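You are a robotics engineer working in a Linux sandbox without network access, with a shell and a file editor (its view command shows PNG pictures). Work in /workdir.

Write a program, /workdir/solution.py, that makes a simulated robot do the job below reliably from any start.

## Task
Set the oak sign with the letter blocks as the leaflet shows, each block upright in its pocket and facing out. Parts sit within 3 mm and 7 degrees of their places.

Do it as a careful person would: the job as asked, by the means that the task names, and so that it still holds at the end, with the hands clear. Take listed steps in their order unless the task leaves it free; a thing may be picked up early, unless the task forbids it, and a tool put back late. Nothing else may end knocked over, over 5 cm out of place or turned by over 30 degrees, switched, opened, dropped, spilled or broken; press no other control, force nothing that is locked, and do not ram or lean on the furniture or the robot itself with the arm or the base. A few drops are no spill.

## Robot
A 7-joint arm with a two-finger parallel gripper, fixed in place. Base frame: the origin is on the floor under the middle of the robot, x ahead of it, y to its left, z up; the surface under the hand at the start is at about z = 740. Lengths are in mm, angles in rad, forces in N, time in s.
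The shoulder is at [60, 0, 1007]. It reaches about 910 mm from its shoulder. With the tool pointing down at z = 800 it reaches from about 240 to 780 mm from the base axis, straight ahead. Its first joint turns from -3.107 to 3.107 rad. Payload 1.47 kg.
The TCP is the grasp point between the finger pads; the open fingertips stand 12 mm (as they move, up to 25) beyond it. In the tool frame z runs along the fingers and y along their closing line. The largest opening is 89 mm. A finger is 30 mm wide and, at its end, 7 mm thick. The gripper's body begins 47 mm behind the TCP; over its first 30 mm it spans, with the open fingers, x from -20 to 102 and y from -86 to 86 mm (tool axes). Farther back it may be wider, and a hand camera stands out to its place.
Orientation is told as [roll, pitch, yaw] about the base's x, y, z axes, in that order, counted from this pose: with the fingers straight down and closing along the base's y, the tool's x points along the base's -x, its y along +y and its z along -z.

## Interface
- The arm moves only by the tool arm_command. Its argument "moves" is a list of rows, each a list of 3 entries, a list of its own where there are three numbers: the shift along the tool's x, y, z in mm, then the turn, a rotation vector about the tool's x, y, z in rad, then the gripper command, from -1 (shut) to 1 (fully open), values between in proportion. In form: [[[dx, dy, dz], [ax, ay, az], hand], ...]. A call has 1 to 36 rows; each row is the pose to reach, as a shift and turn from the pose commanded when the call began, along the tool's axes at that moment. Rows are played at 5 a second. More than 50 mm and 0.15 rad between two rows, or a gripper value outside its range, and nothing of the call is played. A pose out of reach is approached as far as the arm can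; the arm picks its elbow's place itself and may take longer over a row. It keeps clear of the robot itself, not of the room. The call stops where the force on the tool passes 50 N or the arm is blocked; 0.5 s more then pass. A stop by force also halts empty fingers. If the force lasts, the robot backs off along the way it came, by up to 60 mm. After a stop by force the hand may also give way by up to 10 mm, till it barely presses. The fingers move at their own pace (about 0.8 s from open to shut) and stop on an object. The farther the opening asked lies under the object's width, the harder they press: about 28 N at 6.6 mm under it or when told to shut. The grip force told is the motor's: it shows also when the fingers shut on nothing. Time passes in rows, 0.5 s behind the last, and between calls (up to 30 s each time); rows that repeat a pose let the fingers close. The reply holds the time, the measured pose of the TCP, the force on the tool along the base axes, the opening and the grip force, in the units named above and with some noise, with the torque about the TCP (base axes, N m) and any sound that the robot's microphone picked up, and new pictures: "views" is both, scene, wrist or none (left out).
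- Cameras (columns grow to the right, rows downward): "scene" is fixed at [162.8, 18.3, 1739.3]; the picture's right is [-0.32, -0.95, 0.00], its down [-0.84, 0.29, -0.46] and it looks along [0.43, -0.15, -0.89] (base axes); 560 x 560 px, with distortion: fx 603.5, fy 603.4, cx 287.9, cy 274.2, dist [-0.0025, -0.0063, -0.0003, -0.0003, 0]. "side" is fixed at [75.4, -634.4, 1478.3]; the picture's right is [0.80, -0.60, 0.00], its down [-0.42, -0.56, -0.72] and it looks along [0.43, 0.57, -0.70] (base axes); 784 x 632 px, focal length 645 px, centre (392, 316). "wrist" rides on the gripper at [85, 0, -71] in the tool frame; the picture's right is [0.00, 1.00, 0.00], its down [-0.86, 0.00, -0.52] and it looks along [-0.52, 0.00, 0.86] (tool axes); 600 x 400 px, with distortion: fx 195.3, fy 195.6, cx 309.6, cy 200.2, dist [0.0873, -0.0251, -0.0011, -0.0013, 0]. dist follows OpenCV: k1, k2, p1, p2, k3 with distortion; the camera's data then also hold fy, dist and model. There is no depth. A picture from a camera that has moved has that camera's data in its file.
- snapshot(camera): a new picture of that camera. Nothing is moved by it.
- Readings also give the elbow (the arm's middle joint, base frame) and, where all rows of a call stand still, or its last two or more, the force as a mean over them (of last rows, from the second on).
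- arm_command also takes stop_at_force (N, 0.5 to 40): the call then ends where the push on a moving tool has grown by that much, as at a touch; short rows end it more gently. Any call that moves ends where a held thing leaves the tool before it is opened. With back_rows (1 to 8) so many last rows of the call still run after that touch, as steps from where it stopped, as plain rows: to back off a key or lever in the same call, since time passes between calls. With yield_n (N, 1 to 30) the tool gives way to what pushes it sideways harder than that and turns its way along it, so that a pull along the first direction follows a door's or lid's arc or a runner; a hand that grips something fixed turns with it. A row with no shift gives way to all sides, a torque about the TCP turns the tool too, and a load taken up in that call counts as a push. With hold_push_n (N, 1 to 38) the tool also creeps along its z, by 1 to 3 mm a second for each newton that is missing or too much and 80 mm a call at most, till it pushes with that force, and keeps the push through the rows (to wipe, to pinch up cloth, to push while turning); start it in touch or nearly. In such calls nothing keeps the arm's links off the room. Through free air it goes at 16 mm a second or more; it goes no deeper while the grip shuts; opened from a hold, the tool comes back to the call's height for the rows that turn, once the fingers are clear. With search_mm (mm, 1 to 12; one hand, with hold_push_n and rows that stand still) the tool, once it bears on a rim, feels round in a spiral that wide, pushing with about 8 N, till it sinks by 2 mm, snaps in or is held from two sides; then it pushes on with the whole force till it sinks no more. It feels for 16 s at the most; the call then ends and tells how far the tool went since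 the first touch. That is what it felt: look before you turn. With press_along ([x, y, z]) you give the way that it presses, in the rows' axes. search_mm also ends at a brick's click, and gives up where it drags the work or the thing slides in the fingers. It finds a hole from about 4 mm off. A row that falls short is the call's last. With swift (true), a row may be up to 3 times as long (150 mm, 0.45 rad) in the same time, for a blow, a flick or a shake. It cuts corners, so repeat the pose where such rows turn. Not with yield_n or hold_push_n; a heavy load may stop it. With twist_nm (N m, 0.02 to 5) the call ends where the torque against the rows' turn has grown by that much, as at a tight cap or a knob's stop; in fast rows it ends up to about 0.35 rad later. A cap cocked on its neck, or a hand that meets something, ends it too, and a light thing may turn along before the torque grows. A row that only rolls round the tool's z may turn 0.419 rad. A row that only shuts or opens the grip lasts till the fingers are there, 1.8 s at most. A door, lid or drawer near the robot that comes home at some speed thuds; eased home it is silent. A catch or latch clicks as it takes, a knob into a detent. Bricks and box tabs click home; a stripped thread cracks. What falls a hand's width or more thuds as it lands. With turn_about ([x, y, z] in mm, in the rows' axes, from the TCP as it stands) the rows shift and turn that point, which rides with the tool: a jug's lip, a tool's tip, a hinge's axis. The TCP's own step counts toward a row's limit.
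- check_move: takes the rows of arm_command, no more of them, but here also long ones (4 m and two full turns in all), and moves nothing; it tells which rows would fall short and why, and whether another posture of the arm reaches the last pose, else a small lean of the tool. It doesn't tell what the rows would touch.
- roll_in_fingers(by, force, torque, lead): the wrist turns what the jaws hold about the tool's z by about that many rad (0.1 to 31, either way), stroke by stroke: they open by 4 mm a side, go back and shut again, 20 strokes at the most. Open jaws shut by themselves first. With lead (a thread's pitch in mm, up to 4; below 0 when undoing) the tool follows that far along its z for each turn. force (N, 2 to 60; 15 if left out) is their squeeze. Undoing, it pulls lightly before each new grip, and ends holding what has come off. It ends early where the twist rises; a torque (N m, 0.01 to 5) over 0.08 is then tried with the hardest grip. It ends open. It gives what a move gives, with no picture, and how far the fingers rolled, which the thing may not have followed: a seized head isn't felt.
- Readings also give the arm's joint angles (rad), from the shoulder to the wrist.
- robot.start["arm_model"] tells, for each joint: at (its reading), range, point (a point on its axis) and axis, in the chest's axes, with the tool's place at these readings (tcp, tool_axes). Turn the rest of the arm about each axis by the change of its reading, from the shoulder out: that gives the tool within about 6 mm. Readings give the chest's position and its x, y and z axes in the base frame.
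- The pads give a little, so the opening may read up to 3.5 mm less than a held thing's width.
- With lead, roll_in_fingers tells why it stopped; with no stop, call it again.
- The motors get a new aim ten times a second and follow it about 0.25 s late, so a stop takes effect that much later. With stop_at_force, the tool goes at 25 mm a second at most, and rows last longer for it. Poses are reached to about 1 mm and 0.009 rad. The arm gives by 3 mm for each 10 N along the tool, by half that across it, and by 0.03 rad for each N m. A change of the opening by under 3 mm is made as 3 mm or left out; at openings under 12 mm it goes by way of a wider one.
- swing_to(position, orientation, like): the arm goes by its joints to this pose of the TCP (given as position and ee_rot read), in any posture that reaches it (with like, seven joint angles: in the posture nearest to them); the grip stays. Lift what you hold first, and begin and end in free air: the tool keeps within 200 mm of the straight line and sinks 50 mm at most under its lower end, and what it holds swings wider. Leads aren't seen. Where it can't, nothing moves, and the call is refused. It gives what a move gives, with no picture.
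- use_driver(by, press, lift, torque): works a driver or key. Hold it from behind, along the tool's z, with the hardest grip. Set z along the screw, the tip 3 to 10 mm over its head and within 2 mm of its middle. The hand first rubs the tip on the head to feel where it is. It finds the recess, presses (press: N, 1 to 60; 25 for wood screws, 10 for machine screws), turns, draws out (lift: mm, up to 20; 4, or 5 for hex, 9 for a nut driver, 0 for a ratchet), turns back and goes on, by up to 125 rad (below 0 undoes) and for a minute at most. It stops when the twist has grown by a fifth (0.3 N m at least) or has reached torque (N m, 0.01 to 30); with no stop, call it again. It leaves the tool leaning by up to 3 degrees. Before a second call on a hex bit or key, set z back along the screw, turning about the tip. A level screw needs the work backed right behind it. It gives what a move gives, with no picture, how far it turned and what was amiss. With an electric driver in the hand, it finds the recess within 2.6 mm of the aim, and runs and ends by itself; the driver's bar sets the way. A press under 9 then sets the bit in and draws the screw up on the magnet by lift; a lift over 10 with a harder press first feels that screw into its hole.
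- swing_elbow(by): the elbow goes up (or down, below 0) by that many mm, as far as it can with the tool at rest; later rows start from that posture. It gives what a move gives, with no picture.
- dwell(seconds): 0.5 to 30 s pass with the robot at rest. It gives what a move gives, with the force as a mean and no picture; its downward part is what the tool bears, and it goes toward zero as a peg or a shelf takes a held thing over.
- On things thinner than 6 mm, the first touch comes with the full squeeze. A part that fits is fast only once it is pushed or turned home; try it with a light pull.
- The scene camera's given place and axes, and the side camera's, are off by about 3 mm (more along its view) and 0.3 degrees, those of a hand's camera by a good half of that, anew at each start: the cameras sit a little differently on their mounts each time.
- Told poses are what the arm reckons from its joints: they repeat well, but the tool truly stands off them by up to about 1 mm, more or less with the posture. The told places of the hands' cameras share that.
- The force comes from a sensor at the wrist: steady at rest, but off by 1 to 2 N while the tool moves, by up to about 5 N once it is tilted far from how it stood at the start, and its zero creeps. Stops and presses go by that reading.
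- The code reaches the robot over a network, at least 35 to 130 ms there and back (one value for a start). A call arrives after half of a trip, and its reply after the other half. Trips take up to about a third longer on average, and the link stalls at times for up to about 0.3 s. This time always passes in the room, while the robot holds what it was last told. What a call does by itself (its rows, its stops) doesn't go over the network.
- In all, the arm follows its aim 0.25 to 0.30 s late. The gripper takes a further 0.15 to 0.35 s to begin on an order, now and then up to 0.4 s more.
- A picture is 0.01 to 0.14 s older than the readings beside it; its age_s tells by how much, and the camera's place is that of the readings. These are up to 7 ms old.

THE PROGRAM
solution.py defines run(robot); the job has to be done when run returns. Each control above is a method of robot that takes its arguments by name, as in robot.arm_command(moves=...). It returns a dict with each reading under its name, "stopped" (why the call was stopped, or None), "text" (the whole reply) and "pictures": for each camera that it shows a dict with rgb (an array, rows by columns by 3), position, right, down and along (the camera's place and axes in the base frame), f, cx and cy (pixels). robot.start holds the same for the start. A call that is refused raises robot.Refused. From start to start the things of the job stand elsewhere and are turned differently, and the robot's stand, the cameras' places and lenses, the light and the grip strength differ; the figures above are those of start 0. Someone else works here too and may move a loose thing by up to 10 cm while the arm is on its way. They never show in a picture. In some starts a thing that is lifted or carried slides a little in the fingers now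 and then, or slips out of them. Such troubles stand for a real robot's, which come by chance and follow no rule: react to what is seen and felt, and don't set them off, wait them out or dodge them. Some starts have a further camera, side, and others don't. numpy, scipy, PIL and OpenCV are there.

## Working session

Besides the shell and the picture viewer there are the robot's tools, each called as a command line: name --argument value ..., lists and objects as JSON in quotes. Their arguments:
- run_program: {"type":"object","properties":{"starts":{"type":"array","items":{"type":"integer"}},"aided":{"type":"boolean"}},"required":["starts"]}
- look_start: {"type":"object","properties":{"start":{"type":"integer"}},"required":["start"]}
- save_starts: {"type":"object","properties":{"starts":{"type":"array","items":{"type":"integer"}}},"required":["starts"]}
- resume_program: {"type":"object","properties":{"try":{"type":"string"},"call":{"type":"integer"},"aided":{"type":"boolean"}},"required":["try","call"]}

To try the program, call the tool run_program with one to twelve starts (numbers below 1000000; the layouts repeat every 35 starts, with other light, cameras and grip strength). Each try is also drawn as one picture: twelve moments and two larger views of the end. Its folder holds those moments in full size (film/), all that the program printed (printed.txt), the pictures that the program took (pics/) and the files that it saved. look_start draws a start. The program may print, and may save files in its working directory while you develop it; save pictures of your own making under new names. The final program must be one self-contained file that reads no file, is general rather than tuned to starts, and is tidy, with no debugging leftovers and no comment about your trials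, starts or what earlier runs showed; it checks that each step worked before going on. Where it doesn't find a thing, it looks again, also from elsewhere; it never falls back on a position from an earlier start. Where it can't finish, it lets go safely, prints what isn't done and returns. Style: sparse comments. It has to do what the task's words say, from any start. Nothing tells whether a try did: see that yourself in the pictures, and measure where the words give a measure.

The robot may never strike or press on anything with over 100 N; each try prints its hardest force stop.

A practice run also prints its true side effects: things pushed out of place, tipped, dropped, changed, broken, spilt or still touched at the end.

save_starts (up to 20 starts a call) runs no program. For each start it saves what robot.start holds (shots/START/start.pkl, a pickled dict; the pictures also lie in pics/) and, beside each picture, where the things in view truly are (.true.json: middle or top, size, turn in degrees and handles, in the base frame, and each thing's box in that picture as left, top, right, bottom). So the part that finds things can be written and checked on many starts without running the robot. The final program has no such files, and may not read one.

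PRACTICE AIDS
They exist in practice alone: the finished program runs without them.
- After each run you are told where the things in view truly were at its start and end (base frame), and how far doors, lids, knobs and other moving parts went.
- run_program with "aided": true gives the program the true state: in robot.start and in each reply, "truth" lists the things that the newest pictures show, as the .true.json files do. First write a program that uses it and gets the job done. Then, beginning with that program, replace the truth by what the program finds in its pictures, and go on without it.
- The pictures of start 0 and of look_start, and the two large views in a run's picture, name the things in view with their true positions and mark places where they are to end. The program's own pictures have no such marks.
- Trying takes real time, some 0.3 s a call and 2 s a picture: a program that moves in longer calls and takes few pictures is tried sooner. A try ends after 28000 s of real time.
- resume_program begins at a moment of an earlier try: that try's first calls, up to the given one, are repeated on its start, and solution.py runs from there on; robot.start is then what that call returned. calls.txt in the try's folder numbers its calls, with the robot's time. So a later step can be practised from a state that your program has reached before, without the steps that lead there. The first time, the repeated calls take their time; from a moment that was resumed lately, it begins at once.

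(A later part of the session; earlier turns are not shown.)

```bash
cd /workdir && sed -n 520,1100p k.py
```

```text
    """At one height: near 1 where all views see oak, -1 where one sees something else."""
    points = GROUND + z * Z
    yes, no = np.zeros((2,) + points.shape[:2], np.float32)
    for view in views:
        seen, oak = view.at(~view.covered(view.hand), points) > 0.9, view.at(view.oak, points) > 0.3
        yes += seen & oak
        no += seen & ~oak & (view.at(view.dark, points) < 0.1)
    return np.clip((yes - 2 * no) / (yes + no + 0.5), -1, 1)


def match_footprint(layers, z):
    """The upright pose at which rectangles (x, y, half x, half y, weight) best agree with their maps."""
    r = np.arange(-42, 43) * CELL
    offsets = np.stack(np.meshgrid(r, r, 0.0, indexing='ij'), -1)[:, :, 0]
    best, best_pose = -np.inf, None
    for yaw in np.radians(np.arange(0, 360, 4)):
        local = apply(turn(-Z * yaw), offsets)
        score = 0
        for image, rectangles in layers:
            kernel = sum(weight * (np.abs(local[..., 0] - x) < hx) * (np.abs(local[..., 1] - y) < hy)
                         for x, y, hx, hy, weight in rectangles)
            score = score + cv2.filter2D(image, -1, kernel.astype(np.float32), borderType=cv2.BORDER_CONSTANT)
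        cell = np.unravel_index(score.argmax(), score.shape)
        if score[cell] > best:
            best, best_pose = score[cell], shift(*GROUND[cell] + z * Z) @ turn(Z * yaw)
    return best_pose


def best_pose(fits, least_support):
    good = [fit for fit in fits if fit.support > least_support and fit.samples > 100]
    return max(good, key=lambda fit: fit.support).pose if good else None


def find_sign(views, table, last_seen, riding):
    rough = match_footprint([(oak_map(views, table + 18) + 1, [(0, 0, 130, 52, 2), (0, 0, 150, 72, -1)]),
                             (oak_map(views, table + 70) + 1, [(0, 35, 130, 17, 2), (0, 35, 150, 37, -1)])], table)
    fits = [Fit(views, guess, sign_edges([], riding), (15, 15, 2, 0, 0, 0.2), (8, 5, 3, 2, 2), tolerance=1.3)
            for guess in (rough, rough @ FLIPS[2], last_seen) if guess is not None]
    return best_pose(fits, 0.6)


def find_leaflet(views, sign):
    """Tries each oak-coloured stripe of the right length as a bar of the leaflet."""
    fits = []
    for view, (bar, half) in itertools.product(views, BARS):
        oak = view.oak & ~view.covered(grown(placed(sign, OAK), 8))
        labels, count = ndimage.label(view.at(oak, GROUND + (sign[2, 3] + bar[2, 3]) * Z) > 0.5, np.ones((3, 3)))
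        for label in range(1, count + 1):
            points = GROUND[labels == label]
            along = np.linalg.svd(points - points.mean(0), full_matrices=False)[2][0]
            along *= np.sign(np.cross(along, points.mean(0))[2])
            extent = (points - points.mean(0)) @ along
            if abs(np.ptp(extent) - 2 * half[0]) < 35:
                middle = points.mean(0) + along * (extent.max() + extent.min()) / 2 + sign[2, 3] * Z
                fits.append(Fit(views, frame(middle, along, Z) @ shift(y=-bar[1, 3]), leaflet_edges,
                                (15, 15, 3, 0, 0, 0.2), (8, 5, 3, 2), tolerance=1.5))
    return best_pose(fits, 0.55)


def convex(cells):
    outline = cv2.convexHull(cv2.findNonZero(cells.astype(np.uint8)))
    return cv2.fillConvexPoly(np.zeros(cells.shape, np.uint8), outline, 1) > 0


def find_table(views, sign, leaflet):
    """The ground cells of the table top: the plain stretch that has the colour seen round the sign."""
    points = GROUND + sign[2, 3] * Z
    colours = np.full((len(views),) + points.shape, np.nan, np.float32)
    for colour, view in zip(colours, views):
        seen = view.at(~view.covered(grown(view.hand + placed(leaflet, LEAFLET), 4)), points) > 0.9
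        colour[seen] = np.stack([view.at(view.rgb[..., i], points[seen]) for i in range(3)], -1)
        colour[view.at(ndimage.binary_dilation(view.oak | (view.dark > 0), iterations=3), points) > 0] = np.nan
    grey = colours.mean(-1)
    tint = colours / np.maximum(grey[..., None], 0.01)
    beside_sign = box_distance(points, placed(sign, PLATE)) < 70
    usual = np.nanmedian(tint[:, beside_sign].reshape(-1, 3), 0)
    slope = np.hypot(*np.gradient(grey, axis=(1, 2)))
    like = (np.abs(tint - usual).max(-1) < 0.03) & (grey > 0.5) & (slope < 0.02 * grey)
    bare = like.sum(0) > 0.6 * np.isfinite(slope).sum(0)
    labels = ndimage.label(ndimage.binary_fill_holes(ndimage.binary_opening(bare, iterations=2)))[0]
    return convex(np.isin(labels, labels[beside_sign & (labels > 0)]) | beside_sign)


def find_wall(table_cells, leaflet):
    """A pose on the table's edge behind the leaflet, with y pointing off the table."""
    points = np.r_[GROUND[table_cells], apply(leaflet, [[-210, 95, 0], [210, 95, 0]])]
    poses = [leaflet @ turn(Z * angle) for angle in np.linspace(-0.6, 0.6, 121)]
    depths = [apply(inv(pose), points)[:, 1].max() for pose in poses]
    return poses[np.argmin(depths)] @ shift(y=min(depths + [200]) - CELL)


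def dark_space(views, cells, table, solid, dark):
    """Points that are dark in every view of them, and that no known thing accounts for."""
    points = (GROUND[cells][:, None] + np.outer(table + np.arange(6, 160, CELL), Z)).reshape(-1, 3)
    votes = np.zeros(len(points))
    for view in views:
        hidden = view.covered(grown(view.hand, 2))
        light = ~ndimage.binary_dilation(view.dark) & ~hidden
        new = (view.dark > 0) & ~hidden & ~view.covered(grown(dark, 3))
        value = view.at(new.astype(np.float32) - light, points)
        ruled_out = value < -0.5
        doubt = ruled_out & (view.at(view.covered(solid), points) > 0)
        ruled_out[doubt] = ~ray_hits(view.eye, points[doubt], solid)
        points, votes = points[~ruled_out], (votes + (value > 0.5))[~ruled_out]
    points = points[votes >= 2]
    points = points[box_distance(points, solid + dark) > 2]
    votes = sum(view.sees(points, solid) & (view.at(view.dark, points) > 0.5) for view in views)
    return points[votes >= 2]


def darkness(views, pose, solid):
    """The dark share of the views just inside a block's outline."""
    shares = [[0.0]]
    for view in views:
        points = silhouette((pose, BLOCK - 2.5), view.eye, 6.0)[:, 0]
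        shares.append(view.at(view.dark, points[view.sees(points, solid)]))
    return np.concatenate(shares).mean()


def oak_showing(views, pose, oak, others):
    """The share of a seated block's top at which the views show the oak behind it instead."""
    top, shows = raster(pose @ shift(z=BLOCK[2]) @ turn(X * np.pi / 2), (12, 4), 4).reshape(-1, 3), [[0.0]]
    for view in views:
        oak_behind = ray_depth(view.eye, top, grown(oak, -2)) < ray_depth(view.eye, top, grown(others, 2))
        shows.append(view.at(view.oak, top[oak_behind & view.sees(top, grown(oak, 2))]))
    return np.concatenate(shows).mean()


def contrast(views, pose, solid):
    """How much darker the views are just inside a block's outline than just outside it."""
    rises = [np.zeros(20)]
    for view in views:
        points, _, out = silhouette((pose, BLOCK), view.eye, 6.0).transpose(1, 0, 2)
        seen = view.sees(points, solid)
        inside, outside = (view.at(view.light_or_oak, (points + margin * out)[seen]) + 0.05 for margin in (-3, 3))
        rises.append(np.clip(np.log(outside / inside), -1, 1))
    return np.concatenate(rises).mean()


def fit_block(views, centre, table, solid, dark):
    """The rating and pose of the best fit of a block near a point: on the table, or else resting on other things."""
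    solid, dark = ([box for box in boxes if box_distance(centre, [box]) < 200] for boxes in (solid, dark))
    views = sorted((v for v in views if v.sees(centre + 8 * CORNERS, solid).sum() > 1),
                   key=lambda v: np.linalg.norm(v.eye - centre))[:6]
    things, floor = solid + dark, span((-2e3, 2e3), (-2e3, 2e3), (0, table))

    def best_of(guesses, play, count):
        guesses = sorted(guesses, key=lambda pose: -contrast(views, pose, solid))[:count]
        fits = [Fit(views, pose, block_edges(solid, dark), play, (7, 4, 3, 2, 2), tolerance=1.3) for pose in guesses]
        return max([Find(fit.support * darkness(views, fit.pose, solid) * min(fit.samples / 70, 1), fit.pose)
                    for fit in fits if clearance([fit.pose], BODY, [floor])[0] > -4] + [Find(0.0, None)], key=rating_of)

    def resting(rest):
        return [shift(*centre[:2], table + half_height(rest)) @ turn(Z * yaw) @ rest for yaw in np.arange(6) * np.pi / 6]

    best = best_of(resting(RESTING[0]), ON_TABLE, 2)
    if best.rating < 0.8:
        best = max([best] + [best_of(resting(rest), ON_TABLE, 4) for rest in RESTING], key=rating_of)
    if best.rating < 0.75 and box_distance(centre, things) < 35:
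        random = np.random.default_rng(0)
        poses = np.array([turn(Z * random.uniform(0, np.pi)) @ turn(X * roll * random.uniform(0, np.pi)) @ rest
                          for rest in RESTING + [turn(Z * np.pi / 2)] for roll in (0, 1, 1) for _ in range(300)])
        poses[:, :3, 3] = centre + random.normal(0, 5, (len(poses), 3))
        touching = poses[np.abs(clearance(poses, BODY, things)) < 4]
        askew = best_of(random.permutation(touching)[:400], ANY_WAY, 25)
        if askew.rating > max(best.rating + 0.1, 0.5) and clearance([askew.pose], BODY, things)[0] < 5:
            best = askew
    return best


def find_blocks(views, cells, table, solid, dark):
    """Ratings and poses, best first, of the blocks that stand over some ground cells besides the known things."""
    points, found = dark_space(views, cells, table, solid, dark), []
    for _ in range(30):
        if len(points) < 25:
            break
        tree = cKDTree(points)
        crowd = tree.query_ball_point(points, 22, return_length=True)
        if crowd.max() < 25:
            break
        centre = points[tree.query_ball_point(points[crowd.argmax()], 27)].mean(0)
        others = [(pose, BLOCK) for _, pose in found]
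        rating, pose = fit_block(views, centre, table, solid + others, dark + others)
        if (rating > 0.5 and np.linalg.norm(GROUND[cells][:, :2] - pose[:2, 3], axis=1).min() < 8
                and clearance([pose], BODY, dark + others)[0] > -7):
            found.append(Find(rating, pose))
            points = points[box_distance(points, [(pose, BLOCK)]) > 4]
            known = grown(others + [(pose, BLOCK)], 3)
            points = points[sum(view.sees(points, solid) & ~ray_hits(view.eye, points, known, True) for view in views) >= 1]
            points = points[np.linalg.norm(points - centre, axis=1) > 8]
        else:
            points = points[np.linalg.norm(points - centre, axis=1) > 27]
    return sorted(found, key=rating_of, reverse=True)


# ---------------------------------------------------------------- reading glyphs

def read_tiles(view, leaflet):
    """The glyph of each leaflet tile, at several sizes that it may have on a block."""
    glyphs = []
    for at, half in TILES:
        sizes = []
        for scale in (1.65, 1.8, 1.95, 2.1):
            local = raster(np.eye(4), (16 * scale, 32 * scale), 0.5 * scale)
            ink = view.at(view.grey, apply(leaflet @ at, local))
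            inside = (np.abs(local[..., 0]) < half[0] - 4) & (np.abs(local[..., 2]) < half[1] - 5)
            sizes.append(cv2.GaussianBlur(np.maximum(ink - np.percentile(ink[inside], 25), 0) * inside, (0, 0), 1.5))
        glyphs.append(sizes)
    return glyphs


def face_of(pose):
    return pose @ shift(y=-BLOCK[1])


def read_face(view, pose, glyphs):
    """How well a block's front matches each glyph, upright and upside down; None if it is blank."""
    patch = cv2.GaussianBlur(view.at(view.grey, raster(face_of(pose), (13.5, 19.5), 0.5)), (0, 0), 1.2)
    inner = patch[4:-4, 4:-4]
    ground = np.percentile(inner, 30)
    if inner.max() < 1.5 * ground + 0.04:
        return None
    top = int(2 * (32 - 19.5 + GLYPH_RISE))
    return np.array([[max(cv2.matchTemplate(size[top - 6:top + 85], seen, cv2.TM_CCOEFF_NORMED).max() for size in sizes)
                      for sizes in glyphs] for seen in (patch, patch[::-1, ::-1].copy())])


# ---------------------------------------------------------------- moving

class Surprise(Exception):
    """Things are not as they were believed to be."""


class Arm:
    ROWS_PER_CALL = 24

    def __init__(self, robot):
        self.robot = robot
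        self.chain = Chain(robot.start)
        self.reading = robot.start
        self.aim = self.pose
        self.asked_opening = FULL_OPENING

    @property
    def pose(self):
        return tool_pose(self.reading)

    @property
    def joints(self):
        return np.array(self.reading['joint angles'])

    @property
    def opening(self):
        return float(np.clip(self.reading['grip_width'], 0, FULL_OPENING))

    def play(self, poses, **options):
        """Goes through the poses, one to a row. Returns why it stopped early, if it did."""
        grip = 2 * float(self.asked_opening) / FULL_OPENING - 1
        for first in range(0, len(poses), self.ROWS_PER_CALL):
            part = poses[first:first + self.ROWS_PER_CALL]
            steps = [step_between(self.aim, pose).tolist() for pose in part]
            self.reading = self.robot.arm_command(moves=[[s[:3], s[3:], grip] for s in steps], **options)
            self.aim = self.pose if self.reading['stopped'] or 'hold_push_n' in options else part[-1]
            if self.reading['stopped']:
                break
        return self.reading['stopped']

    def follow(self, corners, mm=35.0, **options):
        poses = []
        for a, b in zip([self.aim] + list(corners), corners):
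            poses += line(a, b, mm)
        return self.play(poses, **options)

    def set_opening(self, opening):
        self.asked_opening = opening
        self.play([self.aim])

    def swing(self, pose):
        """Goes by the joints to the elbow-up posture of a pose; False if it can't."""
        angles = Rotation.from_matrix(pose[:3, :3] @ TOOL_DOWN).as_euler('xyz')
        try:
            self.reading = self.robot.swing_to(position=pose[:3, 3].tolist(), orientation=angles.tolist(),
                                               like=self.chain.solve(pose)[0][0].tolist())
        except self.robot.Refused:
            return False
        self.aim = self.pose if self.reading['stopped'] else pose
        return not self.reading['stopped']


# ---------------------------------------------------------------- planning

Grasp = namedtuple('Grasp', 'tool width opening cost')  # tool: the tool's pose in the block's frame

HOVER = 50.0
CARRY = 62.0
TUCKED = np.array([-0.2, 0, 1.8, 0, 1.3])  # joints 2 to 6 with the hand drawn in and up
EASY_TWIST, FULL_TWIST = 2.75, 3.0  # of joint 7
RELEASE_GAP = 8.0
TILTS = np.radians(np.arange(-70, 71, 10))
SLANTS = [  # swing, lean and slide of a grasp, from square to the last resort
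    [(0, 0, 0)],
    list(itertools.product((-0.45, -0.3, -0.15, 0.15, 0.3, 0.45), [0], [0])),
    list(itertools.product((-0.3, 0, 0.3), (-0.35, -0.18, 0.18, 0.35), [0])),
< truncated lines 304-319 >
...urn self.pose, BLOCK


def raised(poses, by):
    return shift(z=by) @ poses


def hover_for(tools):
    """Poses above and behind grasps, from which the fingers slide straight on to the block."""
    tools = np.array(tools)
    way, closing = Z - 0.7 * tools[..., :3, 2], tools[..., :3, 1]
    tools[..., :3, 3] += HOVER * unit(way - closing * (way * closing).sum(-1, keepdims=True))
    return tools


def squared(tool):
    """A tool pose in a block's frame, after the fingers have turned the block square and centred it."""
    closing = tool[:3, 1]
    axis = np.abs(closing).argmax()
    square = np.eye(3)[axis] * np.sign(closing[axis])
    tool = turn(unit(np.cross(closing, square)) * np.arccos(min(closing @ square, 1))) @ tool
    tool[axis, 3] = 0
    return tool


def grasps_of(pose):
    """Ways to take a block squarely by two opposite faces, with the fingertips above its lowest point."""
    pad = np.array([[x, 0, -z] for x in np.linspace(-14, 14, 15) for z in np.linspace(1, 29, 15)])
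    floor, found = pose[2, 3] - half_height(pose) + 3.5, []
    for axis, sense in itertools.product(range(3), (1, -1)):
        if abs(pose[2, axis]) > 0.75:
            continue
        closing = pose[:3, axis] * sense
        down = unit(closing * closing[2] - Z)
        square = frame(pose[:3, 3], np.cross(closing, down), down)
        (length, _, top), width = np.abs(square[:3, :3].T @ pose[:3, :3]) @ BLOCK, 2 * BLOCK[axis]
        offsets = (0,) if abs(pose[2, 2]) > 0.99 else (0, length - 11, 11 - length)
        for tilt, offset, sink, depth in itertools.product(TILTS, offsets, (0, 9, 17), (18, 12, 6, 0)):
            if abs(tilt) < 0.2 and sink != 9:
                continue
            tips = square @ shift(offset, 0, sink - top) @ turn(Y * tilt) @ shift(z=depth)
            excess = floor - apply(tips, [15 * X, -15 * X])[:, 2].min()
            tips = inv(pose) @ raised(tips, max(excess, 0))
            cover = (np.abs(apply(tips, pad)) < BLOCK).all(1).mean()
            if cover > 0.22 and excess < 7:
                cost = 2 * (1 - cover) + abs(tilt) + abs(closing[2]) + 0.01 * abs(offset)
                found.append(Grasp(tips @ shift(z=-fingertip(width)), width, width + 14, cost))
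    return found


def slanted(pose, grasps, slants):
    """Grasps that are swung round the vertical, leant over or slid aside; the closing fingers turn the block."""
    found, up = [], pose[2, :3]
    for grasp, (swing, lean, slide) in itertools.product(grasps, slants):
        steep = grasp.tool[:3, 2] @ up < -0.9
        turns_square = grasp.width < 20 or (abs(swing) < 0.2 and not lean)
        if (steep if slide else turns_square):
            pads = shift(*apply(grasp.tool, 12 * Z))
            slant = pads @ turn(up * swing) @ turn(np.cross(up, grasp.tool[:3, 1]) * lean) @ inv(pads)
            found.append(Grasp(slant @ grasp.tool @ shift(slide), grasp.width,
                               grasp.opening + 30 * abs(swing) + 25 * abs(lean),
                               grasp.cost + 3 * abs(swing) + 5 * abs(lean) + 0.04 * abs(slide)))
    return found


def viewpoints(target, azimuths, elevations, distances, pitches=(-0.35, 0.0, 0.3)):
    """Tool poses from which the wrist camera has a point in view."""
    mounts = [turn(Z * roll) @ turn(X * pitch) @ inv(CAMERA_IN_TOOL)
              for roll in np.arange(8) * np.pi / 4 for pitch in pitches]
    cameras = []
    for azimuth, elevation, distance in itertools.product(azimuths, elevations, distances):
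        out = (turn(Z * azimuth) @ turn(-Y * elevation))[:3, 0]
        cameras.append(frame(target + distance * out, np.cross(Z, out), -out))
    tools = (np.array(cameras)[:, None] @ np.array(mounts)).reshape(-1, 4, 4)
    return tools[tools[:, 2, 2] < -0.3]


class World:
    """What is known of the things on the table, and which moves are free among them."""

    def __init__(self, chain):
        self.chain = chain
        self.sign = self.leaflet = self.wall = self.table_cells = None
        self.table = TABLE_Z
        self.blocks = []

    def seated(self):
        return [block for block in self.blocks if block.pocket is not None]

    def empty_pockets(self):
        return sorted(set(range(len(POCKETS))) - {block.pocket for block in self.seated()})

    def move_sign(self, pose):
        self.sign = pose
        for block in self.seated():
            block.pose = pose @ seat(block.pocket)

    def block_boxes(self, but=None):
        return [block.box for block in self.blocks if block is not but]

    def solid(self, but=None):
        return placed(self.sign, OAK) + placed(self.leaflet, LEAFLET) + placed(self.wall, WALL) + self.block_boxes(but)

    def dark(self, but=None):
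        return placed(self.sign, LEDGE) + placed(self.leaflet, LEAFLET_DARK) + self.block_boxes(but)

    def table_box(self, extra=0.0):
        return span((-2e3, 2e3), (-2e3, 2e3), (0, self.table + extra))

    def obstacles(self, but=None):
        return (placed(self.sign, OAK + PLATE) + grown(placed(self.leaflet, LEAFLET), 3) + grown(placed(self.wall, WALL), 8)
                + [self.table_box()] + self.block_boxes(but))

    def reachable_cells(self):
        return (ndimage.binary_erosion(self.table_cells, iterations=2)
                & (np.linalg.norm((GROUND - self.chain.shoulder)[..., :2], axis=-1) < 950)
                & (apply(inv(self.wall), GROUND)[..., 1] < -10))

    def on_table(self, pose):
        return np.abs(pose[2, :3]).max() > 0.998 and abs(pose[2, 3] - half_height(pose) - self.table) < 4

    def room(self, tools, parts, boxes, least, twist=EASY_TWIST):
        """For each tool pose, the gap that it leaves (-inf if too small or out of reach) and its joints."""
        tools = np.asarray(tools).reshape(-1, 4, 4)
        gaps, joints = clearance(tools, parts, boxes), np.zeros((len(tools), 7))
        free = gaps >= least
        if free.any():
            joints[free], reached = self.chain.solve(tools[free])
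            free[free] = (reached & self.chain.steady(joints[free]) & (np.abs(joints[free, 6]) < twist)
                          & (self.chain.clearance(joints[free], boxes) > 8))
        return np.where(free, gaps, -np.inf), joints

    def free_grasps(self, block, slants):
        grasps, boxes, free = slanted(block.pose, grasps_of(block.pose), slants), self.obstacles(block), []
        least, twist = (1.2, FULL_TWIST) if slants is SLANTS[-1] else (2.5, EASY_TWIST)
        for width, opening in sorted({(g.width, g.opening) for g in grasps}):
            group = [g for g in grasps if (g.width, g.opening) == (width, opening)]
            tools = block.pose @ np.array([g.tool for g in group])
            parts, hovers = hand(opening) + hand_front(width), hover_for(tools)
            gaps, low = self.room(tools, parts, boxes, least, twist)
            above, high = self.room(hovers, parts, boxes, 4, twist)
            gaps = np.minimum(gaps, clearance((tools + hovers) / 2, parts, boxes))
            ok = (gaps >= least) & (above > 0) & (np.abs(low - high).max(1) < 0.8)
            free += [g._replace(cost=g.cost + 0.15 * max(7 - gap, 0)) for g, gap, good in zip(group, gaps, ok) if good]
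        return sorted(free, key=lambda g: g.cost)

    def sign_top(self):
        return max([self.table + 75] + [b.pose[2, 3] + BLOCK[2] for b in self.seated()])

    def over_pocket(self, pocket):
        goal = self.sign @ seat(pocket)
        return raised(goal, self.sign_top() + 16 + BLOCK[2] - goal[2, 3])

    def beside_pocket(self, pocket, block, grasp):
        """A tool pose that shows the pocket, and the held block against a light ground."""
        tool = self.over_pocket(pocket) @ grasp.tool
        out, back = self.sign[:3, 1] * np.sign(POCKETS[pocket][1, 3]), -unit(tool[:3, 0] * [1, 1, 0])
        tools = [shift(*a * out + b * back) @ tool for a in (42, -35, 0) for b in (35, 0)]
        gaps = self.room(tools, hand(grasp.width) + [(inv(grasp.tool), BLOCK)], self.obstacles(block), 10)[0]
        return tools[np.argmax(gaps > 0)] if gaps.max() > 0 else tool

    def plan_setting(self, block, grasps, pockets):
        """The best grasp and pocket with which a block goes straight into the sign, or None."""
        pockets = [p for p in pockets if clearance([self.sign], [(seat(p), BLOCK)], self.block_boxes(block))[0] > 1]
        options = [(g, p) for g in grasps for p in pockets if abs(g.tool[1, 1]) > 0.995 and g.tool[2, 2] < -0.92]
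        if not options:
            return None
        boxes, parts = self.obstacles(block), hand(2 * BLOCK[1] + RELEASE_GAP) + hand_front(2 * BLOCK[1])
        gaps = self.room([self.sign @ seat(p) @ g.tool for g, p in options], parts, boxes, 2)[0]
        above, joints = self.room([self.over_pocket(p) @ g.tool for g, p in options], parts, boxes, 5)
        twist = np.abs(joints[:, 6] - self.chain.solve([block.pose @ g.tool for g, _ in options])[0][:, 6])
        costs = np.array([g.cost for g, _ in options]) + 0.15 * np.maximum(5 - np.minimum(gaps, above), 0) + 0.02 * twist
        return options[costs.argmin()] if np.isfinite(costs.min()) else None

    def parking_spots(self, block):
        """Places on the table, best first: roomy, far from its edge, within easy reach and not far to go."""
        inside = ndimage.distance_transform_edt(self.table_cells) * CELL
        points, inside = GROUND[inside > 70][::7] + (self.table + 20) * Z, inside[inside > 70][::7]
        room = box_distance(points, self.solid(block))
        reach = np.linalg.norm((points - self.chain.shoulder)[:, :2], axis=1)
        costs = (4 * np.maximum(115 - room, 0) + np.maximum(room - 170, 0) + 2 * np.maximum(150 - inside, 0)
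                 + 2 * np.maximum(np.abs(reach - 500) - 60, 0) + 0.2 * np.linalg.norm(points - block.pose[:3, 3], axis=1))
        costs[room < 45] = np.inf
        for _ in range(5):
            if np.isfinite(costs).any():
                spot = points[costs.argmin()]
                costs[np.linalg.norm(points - spot, axis=1) < 90] = np.inf
                yield spot

    def plan_parking(self, block, grasps, anyhow=False):
        """A grasp and a pose on the bare table that bring a block nearer to standing upright within easy reach."""
        stages = [FLIPS[:1] if block.matches is not None else FLIPS[:2]]
        if anyhow or block.pose[2, 2] < 0.5 or not self.on_table(block.pose):
            stages += [[rest, rest.T] for rest in RESTING[1:]] + [FLIPS[1:2]]
        boxes, spots = self.obstacles(block), list(self.parking_spots(block))
        for rests in stages:
            ways = {}
            for grasp, rest in itertools.product(grasps, rests):
                rest = raised(rest, self.table + half_height(rest))
                tool = rest @ squared(grasp.tool)
                key = tuple(np.round(np.r_[grasp.tool[:3, :3], rest[:3, :3]], 2).ravel() + 0)
                if len(ways) < 24 and key not in ways and tool[2, 2] < -0.3 \
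                        and clearance([tool], hand(grasp.width), [self.table_box()])[0] > 2.5:
                    ways[key] = grasp, rest, tool
            for spot in spots if ways else ():
                outward = np.arctan2(spot[1], spot[0] - self.chain.shoulder[0])
                places = [shift(*spot[:2]) @ turn(Z * (outward + yaw)) for yaw in np.arange(16) * np.pi / 8]
                held, goals, tools = zip(*[(g, at @ rest, at @ tool) for g, rest, tool in ways.values() for at in places])
                goals, tools = np.array(goals), np.array(tools)
                parts = hand(max(g.width for g in held) + 14)
                gaps, joints = self.room(tools, parts, boxes, 2.5)
                for above in (hover_for(tools), raised(tools, CARRY)):
                    gaps = np.minimum(gaps, self.room(above, parts, boxes, 5)[0])
                travel = np.abs(joints - self.chain.solve([block.pose @ g.tool for g in held])[0]).max(1)
                from_robot = turn(-Z * outward) @ goals
                awkward = (np.abs(from_robot[:, 1, 1]) > 0.85) + 0.6 * from_robot[:, 0, 2]  # edge on, or top away
                costs = (np.array([g.cost for g in held]) + 0.15 * np.maximum(7 - gaps, 0)
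                         + 0.1 * travel + 1.5 * (1 + tools[:, 2, 2]) ** 2 + awkward)
                if np.isfinite(costs.min()):
                    return held[costs.argmin()], goals[costs.argmin()]
        return None

    def best_viewpoint(self, tools, costs, points, start, subject):
        """The cheapest tool pose with a free way to it from which nothing hides the points, or None."""
        parts = hand(FULL_OPENING) + hand_front(0)
        gaps, joints = self.room(tools, parts, self.obstacles() + self.headroom(), 10)
        travel = np.abs(joints - self.chain.solve(start)[0]).max(1)
        costs = costs + 0.05 * travel + 0.3 * tools[:, 2, 2] + 0.01 * np.maximum(20 - gaps, 0)
        for tool in tools[np.argsort(costs)[:np.isfinite(costs).sum()]]:
            boxes = self.solid(subject) + grown(placed(tool, hand_front(FULL_OPENING)), 4)
            if not ray_hits((tool @ CAMERA_IN_TOOL)[:3, 3], points, boxes).any() and self.route(start, tool, parts, None):
                return tool
        return None

    def headroom(self):
        """Space kept free in case a block has been put somewhere else."""
        return [self.table_box(2 * BLOCK[2])]

    def route(self, start, goal, parts, but):
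        """Tool poses that rise from start and cross to a place above the goal, no higher than they need."""
        boxes = self.obstacles(but)
        near_sign = placed(self.sign, [span((-235, 235), (-160, 160), (0, self.sign_top() - self.table))])
        tight = min(clearance([start, goal], parts, boxes).min() - 1, 3)
        levels = (0, 105, 120, 135, 150, 170, 200, 250, 330)
        for steady_throughout, tuck, level, pull in itertools.product((True, False), (0, 0.5, 1), levels, (0, 0.2, 0.5, 1)):
            ends = [self.lifted(pose, level, pull) for pose in (start, goal)]
            (first, last), reached = self.chain.solve(ends)
            if not reached.all():
                continue
            count = int(max(np.abs(last - first).max() / 0.09, apart(*ends)[0] / 28, 24 * tuck)) + 2
            joints = np.linspace(first, last, count)
            joints[:, 1:6] += tuck * np.sin(np.linspace(0, np.pi, count))[:, None] * (TUCKED - joints[:, 1:6])
            if not self.chain.steady(joints if steady_throughout else joints[-1:]).all():
                continue
            across = [ends[0], *self.chain.forward(joints)[0][1:-1], ends[1]]
            if (clearance(across, parts, boxes + self.headroom() + near_sign).min() > 9
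                    and self.chain.clearance(joints, boxes).min() > 7
                    and clearance(line(start, ends[0], 10) + line(goal, ends[1], 10), parts, boxes).min() > tight):
                return across
        return None

    def lifted(self, tool, level, pull):
        """A tool pose raised to a level over the table, and drawn in meanwhile if it is far out."""
```

```bash
cd /workdir && sed -n 1100,1490p k.py; cat src/z_dev.py
```

```text
        """A tool pose raised to a level over the table, and drawn in meanwhile if it is far out."""
        out = (tool[:3, 3] - self.chain.shoulder) * [1, 1, 0]
        way = Z - pull * unit(out) * (np.linalg.norm(out) > 550)
        return shift(*max(self.table + level - tool[2, 3], 0) * way) @ tool
# ---------------------------------------------------------------- looking

# Survey poses: azimuth from the middle of the work, distance from the shoulder, height and outward tilt.
SURVEY = [(-0.65, 420, 340, 0.6), (-0.5, 600, 340, 0.3), (-0.2, 340, 340, 0.3), (0.0, 480, 340, 0.85),
          (0.2, 340, 340, 0.3), (0.5, 600, 340, 0.3), (0.65, 420, 340, 0.6)]
WIDER_SURVEY = sorted(SURVEY + [(-1.2, 500, 340, 0.5), (-0.9, 620, 340, 0.7), (-0.35, 560, 360, 0.8), (0.0, 600, 340, 0.3),
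                                (0.35, 560, 360, 0.8), (0.9, 620, 340, 0.7), (1.2, 500, 340, 0.5)])
SURVEY_OPENING = 15.0
GOOD_MATCH = 0.9


class Scout:
    """Carries the wrist camera about and keeps the world up to date."""

    def __init__(self, robot):
        self.robot = robot
        self.arm = Arm(robot)
        self.world = World(self.arm.chain)
        self.mount = np.eye(4)
        self.glyphs = None
        self.held = self.grasp = None
        scene = robot.start['pictures']['scene']
        eye, along = np.array(scene['position']), np.array(scene['along'])
        middle = eye + along * (TABLE_Z - eye[2]) / along[2] - self.arm.chain.shoulder
        self.azimuth = np.arctan2(middle[1], middle[0])

    def check(self, stopped=None):
        if self.held and (self.arm.opening < self.grasp.width - 6 or 'left the tool' in (stopped or '')):
            self.world.blocks.remove(self.held)
            self.held = None
            raise Surprise('a block slipped out of the fingers')
        if stopped:
            raise Surprise(stopped)

    def travel(self, goal, opening=None):
        arm = self.arm
        load = [(inv(self.grasp.tool), BLOCK)] if self.held else []
        across = self.world.route(arm.aim, goal, load + hand_front(arm.opening) + hand(opening or arm.opening), self.held)
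        if across is None:
            raise Surprise('no free way')
        self.check(arm.follow(across[:1], 25))
        arm.asked_opening = opening or arm.asked_opening
        self.check(arm.follow(across[1:]))
        arm.swing(across[-1])
        self.check(arm.reading['stopped'])
        self.check(arm.follow([goal, goal], 25))

    def rise(self):
        """Lifts the hand clear of everything on the table."""
        arm, world = self.arm, self.world
        if arm.aim[2, 3] < world.table + 110:
            arm.follow([hover_for(arm.aim)], 15)
        if world.wall is None:
            arm.follow([world.lifted(arm.aim, 300, 0.4)])

    def look(self):
        if self.held:
            self.held.pose = self.arm.pose @ inv(self.grasp.tool)
        picture = self.robot.snapshot(camera='wrist')['pictures']['wrist']
        return View(picture, placed(self.arm.pose, hand_front(self.arm.opening)), self.mount)

    def look_from(self, tools, costs, points, subject=None):
        """A view of the points from the best of some tool poses; None if none is free."""
        tool = self.world.best_viewpoint(tools, costs, points, self.arm.aim, subject)
        if tool is None:
            return None
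        self.travel(tool, FULL_OPENING)
        return self.look()

    def look_around(self, target, distance):
        views = []
        for azimuth in self.azimuth + np.radians([140, 60, -60, -140]):
            tools = viewpoints(target, azimuth + np.array([0, -0.4, 0.4]), (0.95, 1.15, 1.35), (distance, 1.3 * distance))
            wanted = target + distance * (turn(Z * azimuth) @ turn(-Y * 0.95))[:3, 0]
            costs = np.linalg.norm((tools @ CAMERA_IN_TOOL)[:, :3, 3] - wanted, axis=1) / 200
            views.append(self.look_from(tools, costs, np.zeros((0, 3))))
        return [view for view in views if view]

    def sweep(self, stations):
        poses = [shift(*self.arm.chain.shoulder[:2]) @ turn(Z * (self.azimuth + azimuth))
                 @ shift(out, 0, self.world.table + height) @ turn(-Y * tilt) @ turn(X * np.pi)
                 for azimuth, out, height, tilt in stations]
        if apart(self.arm.aim, poses[-1])[0] < apart(self.arm.aim, poses[0])[0]:
            poses.reverse()
        self.rise()
        if self.world.wall is None:
            self.arm.set_opening(SURVEY_OPENING)
            return [self.look() for pose in poses if self.arm.swing(pose)]
        views = []
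        for pose, gap in zip(poses, self.world.room(poses, hand(FULL_OPENING), self.world.obstacles(), 15)[0]):
            if gap > 0:
                self.travel(pose, SURVEY_OPENING)
                views.append(self.look())
        return views

    def survey(self):
        """Finds the sign, the leaflet and the blocks, looking from more places while any is missing."""
        world = self.world
        for stations in (SURVEY, WIDER_SURVEY):
            views = self.sweep(stations)
            if not self.locate_furniture(views):
                continue
            if self.glyphs is None:
                views += self.look_around(apply(world.sign, 50 * Z), 150)
                self.calibrate(views)
                self.read_leaflet()
            doubtful = self.locate_blocks(views)
            for place in [pose[:3, 3] for pose in doubtful[:2]] + [apply(world.sign, 50 * Z)]:
                if len(world.blocks) < len(POCKETS):
                    views += self.look_around(place, 180)
                    doubtful = self.locate_blocks(views)
            if stations is WIDER_SURVEY:
                world.blocks += [Block(pose) for pose in doubtful[:max(len(POCKETS) - len(world.blocks), 0)]]
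            if stations is WIDER_SURVEY or len(world.blocks) >= len(POCKETS):
                return
        raise Surprise('the sign or the leaflet was not found')

    def locate_furniture(self, views):
        world = self.world
        sign = find_sign(views, world.table, world.sign, [(seat(block.pocket), BLOCK) for block in world.seated()])
        leaflet = None if sign is None else find_leaflet(views, sign)
        if sign is None or (leaflet is None and world.leaflet is None):
            return False
        world.move_sign(sign)
        world.leaflet = world.leaflet if leaflet is None else leaflet
        world.table_cells = find_table(views, sign, world.leaflet)
        world.wall = find_wall(world.table_cells, world.leaflet)
        return True

    def calibrate(self, views):
        """Finds how the wrist camera sits on its mount, from views all round the sign."""
        world = self.world
        fit = Fit(views, world.sign, sign_edges([], []), (15, 15, 1.5, 0, 0, 0.2), (8, 5, 3, 3, 2, 2, 2), mount=self.mount)
        for view in views:
            alone = Fit([view], fit.pose, sign_edges([], []), SIGN_PLAY, (3, 2), tolerance=1.3)
            if alone.samples > 100 and alone.support < 0.45:
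                raise Surprise('the views of the sign disagree')
        self.mount, world.sign, world.table = fit.mount, fit.pose, fit.pose[2, 3]

    def read_leaflet(self):
        world = self.world
        sheet = world.leaflet @ SHEET
        middle = apply(sheet, 145 * Z)
        corners = apply(sheet, [[x, -15, z] for x in (-180, -90, 0, 90, 180) for z in (55, 240)])
        tools = viewpoints(middle, heading(sheet) - np.pi / 2 + np.array([0, -0.3, 0.3]), (0.5, 0.7, 0.9),
                           (250, 300, 360), (-0.35, -0.2))
        sight = middle - (tools @ CAMERA_IN_TOOL)[:, :3, 3]
        costs = np.linalg.norm(sight, axis=1) / 200 - 2 * unit(sight) @ sheet[:3, 1] + np.abs(tools[:, 2, 1])
        view = self.look_from(tools, costs, corners)
        fit = view and Fit([view], world.leaflet, leaflet_edges, (8, 8, 5, 0, 0, 0.1), (6, 4, 3, 2), tolerance=1.5)
        if not view or fit.support < 0.6:
            raise Surprise('the leaflet could not be read')
        world.leaflet, self.glyphs = fit.pose, read_tiles(view, fit.pose)

    def locate_blocks(self, views):
        """Keeps the known blocks that are still in their places and adds others. Returns doubtful finds."""
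        world = self.world
        world.blocks = [block for block in world.blocks if self.confirm(block, views)]
        doubtful = []
        for rating, pose in find_blocks(views, world.reachable_cells(), world.table, world.solid(), world.dark()):
            seen_closely = sum(np.linalg.norm(view.eye - pose[:3, 3]) < 260 for view in views) > 1
            if (rating > 0.65 and seen_closely) or (rating > 0.75 and world.on_table(pose)):
                world.blocks.append(Block(pose))
            else:
                doubtful.append(pose)
        return doubtful

    def confirm(self, block, views, shifted=False):
        """Whether the views show a block where it is believed to be, or if shifted, near there. Refines its pose."""
        world = self.world
        if block.pocket is not None:
            return oak_showing(views, block.pose, placed(world.sign, OAK), world.block_boxes(block)) < 0.3
        solid = world.solid(block)
        edges, flat = block_edges(solid, world.dark(block)), world.on_table(block.pose)
        fit = Fit(views, block.pose, edges, (1.5, 1.5, 0.7, 0, 0, 0.03) if flat else (1, 1, 1, 0.04, 0.04, 0.04),
                  (4, 3, 2, 2), tolerance=1.3)
        if shifted and flat and fit.support < 0.8:
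            wide = Fit(views, block.pose, edges, ON_TABLE, (12, 8, 6, 4, 3, 2), tolerance=1.3)
            fit = wide if wide.support > fit.support + 0.15 and wide.samples > 25 else fit
        if darkness(views, fit.pose, solid) > 0.5:
            there = fit.samples < 15 or fit.support > (0.48 if flat else 0.3)
        else:  # gone, or in glare
            there = fit.samples >= 15 and fit.support > 0.7
        if there:
            block.pose = fit.pose
        return there

    def recheck(self, block, view):
        """Calls for a survey if a view fails to show a block, unless one has since overruled such a view."""
        if not self.confirm(block, [view], shifted=True) and not block.doubted:
            block.doubted = True
            raise Surprise('a block is not where it was')

    def read(self, block):
        """Looks at a block's faces to read its glyph and learn its front and top."""
        block.examined = True
        sides = [np.eye(4)] if block.back_seen else [np.eye(4), FLIPS[2]]
        for side in sorted(sides, key=lambda flip: (block.pose @ flip)[:3, 1] @ (self.arm.aim - block.pose)[:3, 3]):
            view = self.look_at_face(block, block.pose @ side)
            if view:
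                self.recheck(block, view)
                matches = read_face(view, block.pose @ side, self.glyphs)
                if matches is None:
                    block.pose, block.examined, block.back_seen = block.pose @ side @ FLIPS[2], block.back_seen, True
                elif matches.max() > GOOD_MATCH - 0.05 * block.moves:
                    way_up = matches.max(1).argmax()
                    block.pose, block.matches = block.pose @ side @ FLIPS[way_up], matches[way_up]
                return

    def look_at_face(self, block, side):
        face = face_of(side)
        tools = viewpoints(face[:3, 3], heading(side) + np.arange(12) * np.pi / 6, (0.6, 0.85, 1.1), (135, 170, 220))
        sight = face[:3, 3] - (tools @ CAMERA_IN_TOOL)[:, :3, 3]
        sharpness = 195 * (sight @ face[:3, 1]) / (sight ** 2).sum(1)
        good = sharpness > 0.6
        return self.look_from(tools[good], -sharpness[good], raster(face, (15, 20), 10).reshape(-1, 3), block)


# ---------------------------------------------------------------- the job

MOST_STEPS = 120
MOST_SURVEYS = 16
MOST_MOVES = 8  # of one block


class Job(Scout):
    def pick(self, block, grasp):
        arm = self.arm
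        block.moves += 1
        self.travel(hover_for(block.pose @ grasp.tool), grasp.opening)
        self.recheck(block, self.look())
        tool = block.pose @ grasp.tool
        self.check(arm.follow([hover_for(tool), tool], 10, stop_at_force=5))
        self.recheck(block, self.look())
        arm.set_opening(0)
        if not grasp.width - 4 < arm.opening < grasp.opening - 10:
            arm.set_opening(grasp.opening)
            raise Surprise('the fingers missed a block')
        self.held, self.grasp = block, grasp._replace(tool=squared(inv(block.pose) @ arm.pose))
        block.doubted = False
        self.check(arm.follow([raised(arm.aim, 6), hover_for(arm.aim)], 15))

    def release(self, gap):
        self.held.pose, self.held = self.arm.pose @ inv(self.grasp.tool), None
        self.arm.set_opening(self.grasp.width + gap)
        self.check(self.arm.follow([hover_for(self.arm.aim)], 12))

    def measure_hold(self, view):
        """Corrects the grasp from a view of the held block, which may have slid in the fingers."""
        block, world = self.held, self.world
        fit = Fit([view], block.pose, block_edges(world.solid(block), world.dark(block)), (2, 0.5, 3, 0, 0.01, 0),
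                  (12, 8, 5, 3, 2), axes=self.arm.pose)
        if fit.support > 0.75:
            block.pose, self.grasp = fit.pose, self.grasp._replace(tool=inv(fit.pose) @ self.arm.pose)

    def park(self, goal):
        block, arm = self.held, self.arm
        self.travel(raised(goal @ self.grasp.tool, CARRY))
        self.measure_hold(self.look())
        arm.follow([raised(goal @ self.grasp.tool, lift) for lift in (30, -12)], 5, stop_at_force=4)
        self.check()
        self.release(14)
        block.pose, block.examined = shift(*(block.pose - goal)[:2, 3]) @ goal, False
        self.recheck(block, self.look())

    def set_in(self, pocket):
        block, arm, world = self.held, self.arm, self.world
        self.travel(world.beside_pocket(pocket, block, self.grasp))
        view = self.look()
        fit = Fit([view], world.sign, sign_edges(world.block_boxes(), []), SIGN_PLAY, (5, 3, 2, 2), tolerance=1.3)
        if fit.support < 0.5:
            raise Surprise('the sign is not where it was')
        world.move_sign(fit.pose)
        self.measure_hold(view)
        if not self.insert(world.sign @ seat(pocket) @ self.grasp.tool):
            self.check(arm.follow([raised(arm.aim, 40)], 10))
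            raise Surprise('a block would not go into its pocket')
        self.release(RELEASE_GAP)
        block.pose, block.pocket = world.sign @ seat(pocket), pocket
        self.recheck(block, self.look())

    def insert(self, tool):
        """Lowers the held block by touch, feeling for the pocket if it meets the rim. Whether it went home."""
        arm = self.arm
        above = [raised(tool, arm.aim[2, 3] - tool[2, 3]), raised(tool, POCKET_DEPTH + 3)]
        touched = arm.follow(above, 10, stop_at_force=4) or arm.follow([raised(tool, -7)], 2, stop_at_force=4)
        self.check()
        short, down = arm.pose[2, 3] - tool[2, 3], (-arm.aim[2, :3]).tolist()
        if 2 < short < POCKET_DEPTH + 9:
            feeling = {'search_mm': 3} if short > POCKET_DEPTH - 4 else {}
            arm.play([arm.aim] * 3, hold_push_n=9, press_along=down, **feeling)
            self.check()
        return bool(touched) and arm.pose[2, 3] - tool[2, 3] < POCKET_DEPTH / 2

    def pockets_for(self, block):
        """The empty pockets that show a block's glyph."""
        if block.matches is None:
            return []
        return [i for i in self.world.empty_pockets() if block.matches[i] > block.matches.max() - 0.025]

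    def move_on(self, block, slants):
        """Takes a block into the sign, or else to a better place. False if there is no way to."""
        world, pockets = self.world, self.pockets_for(block)
        for pocket in pockets:
            if np.all(np.less(apart(block.pose, world.sign @ seat(pocket)), (3, 0.12))):
                block.pose, block.pocket = world.sign @ seat(pocket), pocket
                return True
        standing = block.pose[2, 2] > 0.5 and world.on_table(block.pose)
        if pockets and standing and not world.plan_setting(block, grasps_of(block.pose), pockets):
            return False  # its pocket is blocked, so a better place would not help
        grasps = world.free_grasps(block, slants)
        plan = world.plan_setting(block, grasps, pockets)
        if plan:
            self.pick(block, plan[0])
            self.set_in(plan[1])
            return True
        plan = world.plan_parking(block, grasps)
        if plan:
            self.pick(block, plan[0])
            self.park(plan[1])
        return bool(plan)

    def put_down(self):
        """Frees the hand: at a roomy place if there is a way to one, else right below."""
        self.held.pose = self.arm.pose @ inv(self.grasp.tool)
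        try:
            plan = self.world.plan_parking(self.held, [self.grasp], anyhow=True)
            if plan:
                self.park(plan[1])
        finally:
            if self.held:
                self.arm.follow([raised(self.arm.aim, self.world.table - self.arm.aim[2, 3])], 5, stop_at_force=4)
                self.release(14)

    def advance(self):
        """Reads or moves one block, the front row's first. False if nothing more can be done."""
        loose = sorted((b for b in self.world.blocks if b.pocket is None and b.moves < MOST_MOVES),
                       key=lambda b: apart(b.pose, self.arm.aim)[0])
        unread = [block for block in loose if block.matches is None]
        for block in unread:
            if not block.examined:
                self.read(block)
                return True
        wanted = sorted((b for b in loose if self.pockets_for(b)), key=lambda b: self.pockets_for(b)[0])
        front = [block for block in wanted if self.pockets_for(block)[0] < ROWS[0]]
        if len(wanted) >= len(self.world.empty_pockets()):
            unread = []
        blocks = front + unread + wanted[len(front):]
        in_the_way = [block for block in blocks if not self.world.on_table(block.pose)]
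        return any(self.move_on(block, slants) for group in (in_the_way, [b for b in blocks if b not in in_the_way])
                   for slants in SLANTS for block in group)

    def work(self):
        """Goes on until a fresh survey finds nothing more to do. Whether it ended with such a survey."""
        surveys, stale, fresh = 0, True, False
        for step in range(MOST_STEPS + 2):
            try:
                if self.held:
                    self.put_down()
                elif step >= MOST_STEPS or (stale and surveys == MOST_SURVEYS):
                    self.rise()
                    return False
                elif stale:
                    surveys += 1
                    self.survey()
                    stale, fresh = False, True
                elif self.advance():
                    fresh = False
                elif fresh:
                    return True
                else:
                    stale = True
            except (Surprise, self.robot.Refused) as surprise:
                print('Looking again:', surprise)
                stale = True
        return False


def run(robot):
    job = Job(robot)
    if not job.work():
        print('Not done: the last look at the sign.')
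    for pocket in job.world.empty_pockets():
        row, place = ('front', pocket) if pocket < ROWS[0] else ('back', pocket - ROWS[0])
        print(f'Not done: pocket {place + 1} from the left in the {row} row lacks its block.')


# ================================================================ DEV ONLY
import pickle as _pk, time as _time, traceback as _tb, sys as _sys
_LOG = []; _TXT = open('log.txt', 'w'); _J = []; _truth = {}


def P(*a):
    j = _J[0] if _J else None
    s = ' '.join(np.array2string(x, precision=2, suppress_small=True, max_line_width=200) if isinstance(x, np.ndarray) else ('%.2f' % x if isinstance(x, (float, np.floating)) else str(x)) for x in a)
    _TXT.write('%4.0f c%d %s\n' % (j.arm.reading['t'] if j else 0, _Spy.n, s)); _TXT.flush()


def _pp(pose):
    return '(%.1f %.1f %.1f y%.1f z%.2f)' % (*pose[:3, 3], np.degrees(heading(pose)), pose[2, 2])


def _err(pose, name='block'):
    c = [t for t in _truth.get('now', []) if name in t['name']]
    if not c:
        return ''
    t = min(c, key=lambda t: np.linalg.norm(t['centre'] - pose[:3, 3]))
    return 'ERR %s %.0f t%s' % ((pose[:3, 3] - t['centre']).round(1), (np.degrees(heading(pose)) - t['yaw'] + 180) % 360 - 180, t['tilt'])


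class _Spy:
    n = 0

    def __init__(self, robot):
        self._r = robot; self.start = robot.start; self.Refused = robot.Refused

    def __getattr__(self, name):
        def call(**k):
            _Spy.n += 1
            if _Spy.n > 1400: raise RuntimeError('too many calls')
            try:
                r = getattr(self._r, name)(**k)
            except self._r.Refused as e:
                P('REFUSED', name, str(e)[:200]); raise
            if r.get('truth'):
                old = _truth.get('now', [])
                if len(old) == len(r['truth']) and not (_J and _J[0].held) and not _truth.get('held'):
                    for a, b in zip(old, r['truth']):
                        if np.linalg.norm(np.subtract(a['centre'], b['centre'])) > 5: P('MOVED', a['name'], a['centre'], b['centre'], b['yaw'] - a['yaw'])
                _truth['held'] = bool(_J and _J[0].held)
                _truth['now'] = r['truth']
            if r.get('stopped'):
                P('  stopped', r['stopped'][:50], np.array(r['position']), np.array(r['ft_force']))
            if name == 'snapshot':
                _truth['pic'] = r['pictures'][k['camera']]
            elif 'position' in r:
                for l in r['text'].split('\n'):
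                    if any(w in l for w in ('sound', 'thud', 'click', 'short', 'search', 'felt', 'left the')):
                        P('  text', l[:250])
            return r
        return call


def _wrap(cls, name, before=None, after=None):
    f = getattr(cls, name)

    def g(*a, **k):
        if before: before(*a, **k)
        r = f(*a, **k)
        if after: after(r, *a, **k)
        return r
    setattr(cls, name, g)


def _snap(v, j):
    w = j.world
    pic = dict(_truth['pic']); pic['rgb'] = cv2.imencode('.png', np.asarray(pic['rgb']))[1]
    v.index = len(_LOG)
    _LOG.append(dict(tag=_sys._getframe(2).f_code.co_name, pic=pic, hand=v.hand, mount=j.mount, tool=j.arm.pose, aim=j.arm.aim, opening=j.arm.opening, sign=w.sign, leaflet=w.leaflet, wall=w.wall,
                     table=w.table, blocks=[(b.pose, b.pocket, b is j.held) for b in w.blocks], grasp=j.held and tuple(j.grasp), truth=_truth.get('now'), call=_Spy.n, joints=j.arm.joints))


def _fit(r, f, views, pose, edges, play, reaches, **k):
    who = _sys._getframe(2).f_code.co_name
    if who not in ('<listcomp>', 'best_of', 'find_leaflet') and (who != 'confirm' or len(views) == 1 or f.support < 0.75):
        P('  fit', who, [getattr(v, 'index', -1) for v in views][-3:], 'sup', f.support, f.samples, step_between(pose, f.pose) * [1, 1, 1, 57.3, 57.3, 57.3], _err(f.pose, 'block' if 'block' in edges.__qualname__ else 'oak'))


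_wrap(Job, '__init__', after=lambda r, j, robot: _J.append(j))
_wrap(Job, 'look', after=_snap)
_wrap(Fit, '__init__', after=_fit)
_wrap(Job, 'calibrate', after=lambda r, j, v: P('mount', step_between(np.eye(4), j.mount) * [1, 1, 1, 57.3, 57.3, 57.3], _pp(j.world.sign)))
_wrap(Job, 'locate_blocks', after=lambda r, j, *a, **k: P('blocks', len(j.world.blocks)))
_wrap(Job, 'read', after=lambda r, j, b: P('read', b.examined, _pp(b.pose), '' if b.matches is None else '3,40EMUFFIN'[b.matches.argmax()] + ' %.2f %.2f %.2f' % tuple(np.sort(b.matches)[::-1][:3])))
_wrap(Job, 'pick', before=lambda j, b, g: P('PICK', '?' if b.matches is None else '3,40EMUFFIN'[b.matches.argmax()], _pp(b.pose), 'w', g.width, g.opening, 'cost', g.cost, 'tilt', np.degrees(np.arccos(min(1, -(b.pose @ g.tool)[2, 2]))), g.tool[:3, 3]))
_wrap(Job, 'park', before=lambda j, g: P('PARK', _pp(g)))
_wrap(Job, 'set_in', before=lambda j, p: P('SET', p), after=lambda r, j, p: P('  set done', j.held is None))
_wrap(Job, 'release', before=lambda j, g: P('  release at', _pp(j.arm.pose @ inv(j.grasp.tool)), _err(j.arm.pose @ inv(j.grasp.tool)), np.array(j.arm.reading['ft_force'])))
_wrap(Surprise, '__init__', before=lambda e, m: P('SURPRISE', m))
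_wrap(Arm, 'play', after=lambda r, a, poses, **k: 'hold_push_n' in k and P('  SEARCH' if 'search_mm' in k else '  PRESS', step_between(poses[0], a.pose) * [1, 1, 1, 57.3, 57.3, 57.3]))
_wrap(Arm, 'set_opening', after=lambda r, a, o: o == 0 and P('  closed', a.opening))
_DROPS = ()
_si = Job.set_in; _n = [0]


def _drop(j, pocket):
    _n[0] += 1
    if _n[0] in _DROPS:
        rng = np.random.default_rng(int(abs(j.world.sign[0, 3])) + _n[0] + 1000 * _SEED)
        for _ in range(30):
            w = j.world
            tool = w.sign @ shift(rng.uniform(-130, 130), rng.uniform(-55, 55), w.over_pocket(0)[2, 3] - w.table) @ turn(Z * rng.normal(0, .7)) @ j.grasp.tool
            if w.room([tool], hand(50), w.obstacles(j.held), 5)[0][0] > 0: break
        j.travel(tool); j.arm.set_opening(45); j.arm.play([j.arm.aim] * 5); j.look()
        P('DROP', _pp(inv(w.sign) @ tool @ inv(j.grasp.tool)), *['%s y%d t%d' % (apply(inv(w.sign), t['centre']).round(), t['yaw'] - np.degrees(heading(w.sign)), t['tilt']) for t in _truth['now'] if 'block' in t['name'] and min(np.linalg.norm(b.pose[:3, 3] - t['centre']) for b in w.blocks) > 4])
        j.check('left the tool')
    return _si(j, pocket)


Job.set_in = _drop
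_fb = find_blocks


def find_blocks(*a):
    r = _fb(*a); P('found', *['%.2f' % x + ('' if x > .8 and p[2, 2] > .99 and p[2, 3] < 767 else _pp(p) + _err(p)) for x, p in r]); return r


_run = run


def run(robot):
    t = _time.process_time()
    try:
        _run(_Spy(robot))
    except Exception:
        P(_tb.format_exc()); print(_tb.format_exc()[-100:])
    P('END cpu', _time.process_time() - t)
    _pk.dump(dict(log=_LOG, glyphs=_J[0].glyphs), open('log.pkl', 'wb'))
```

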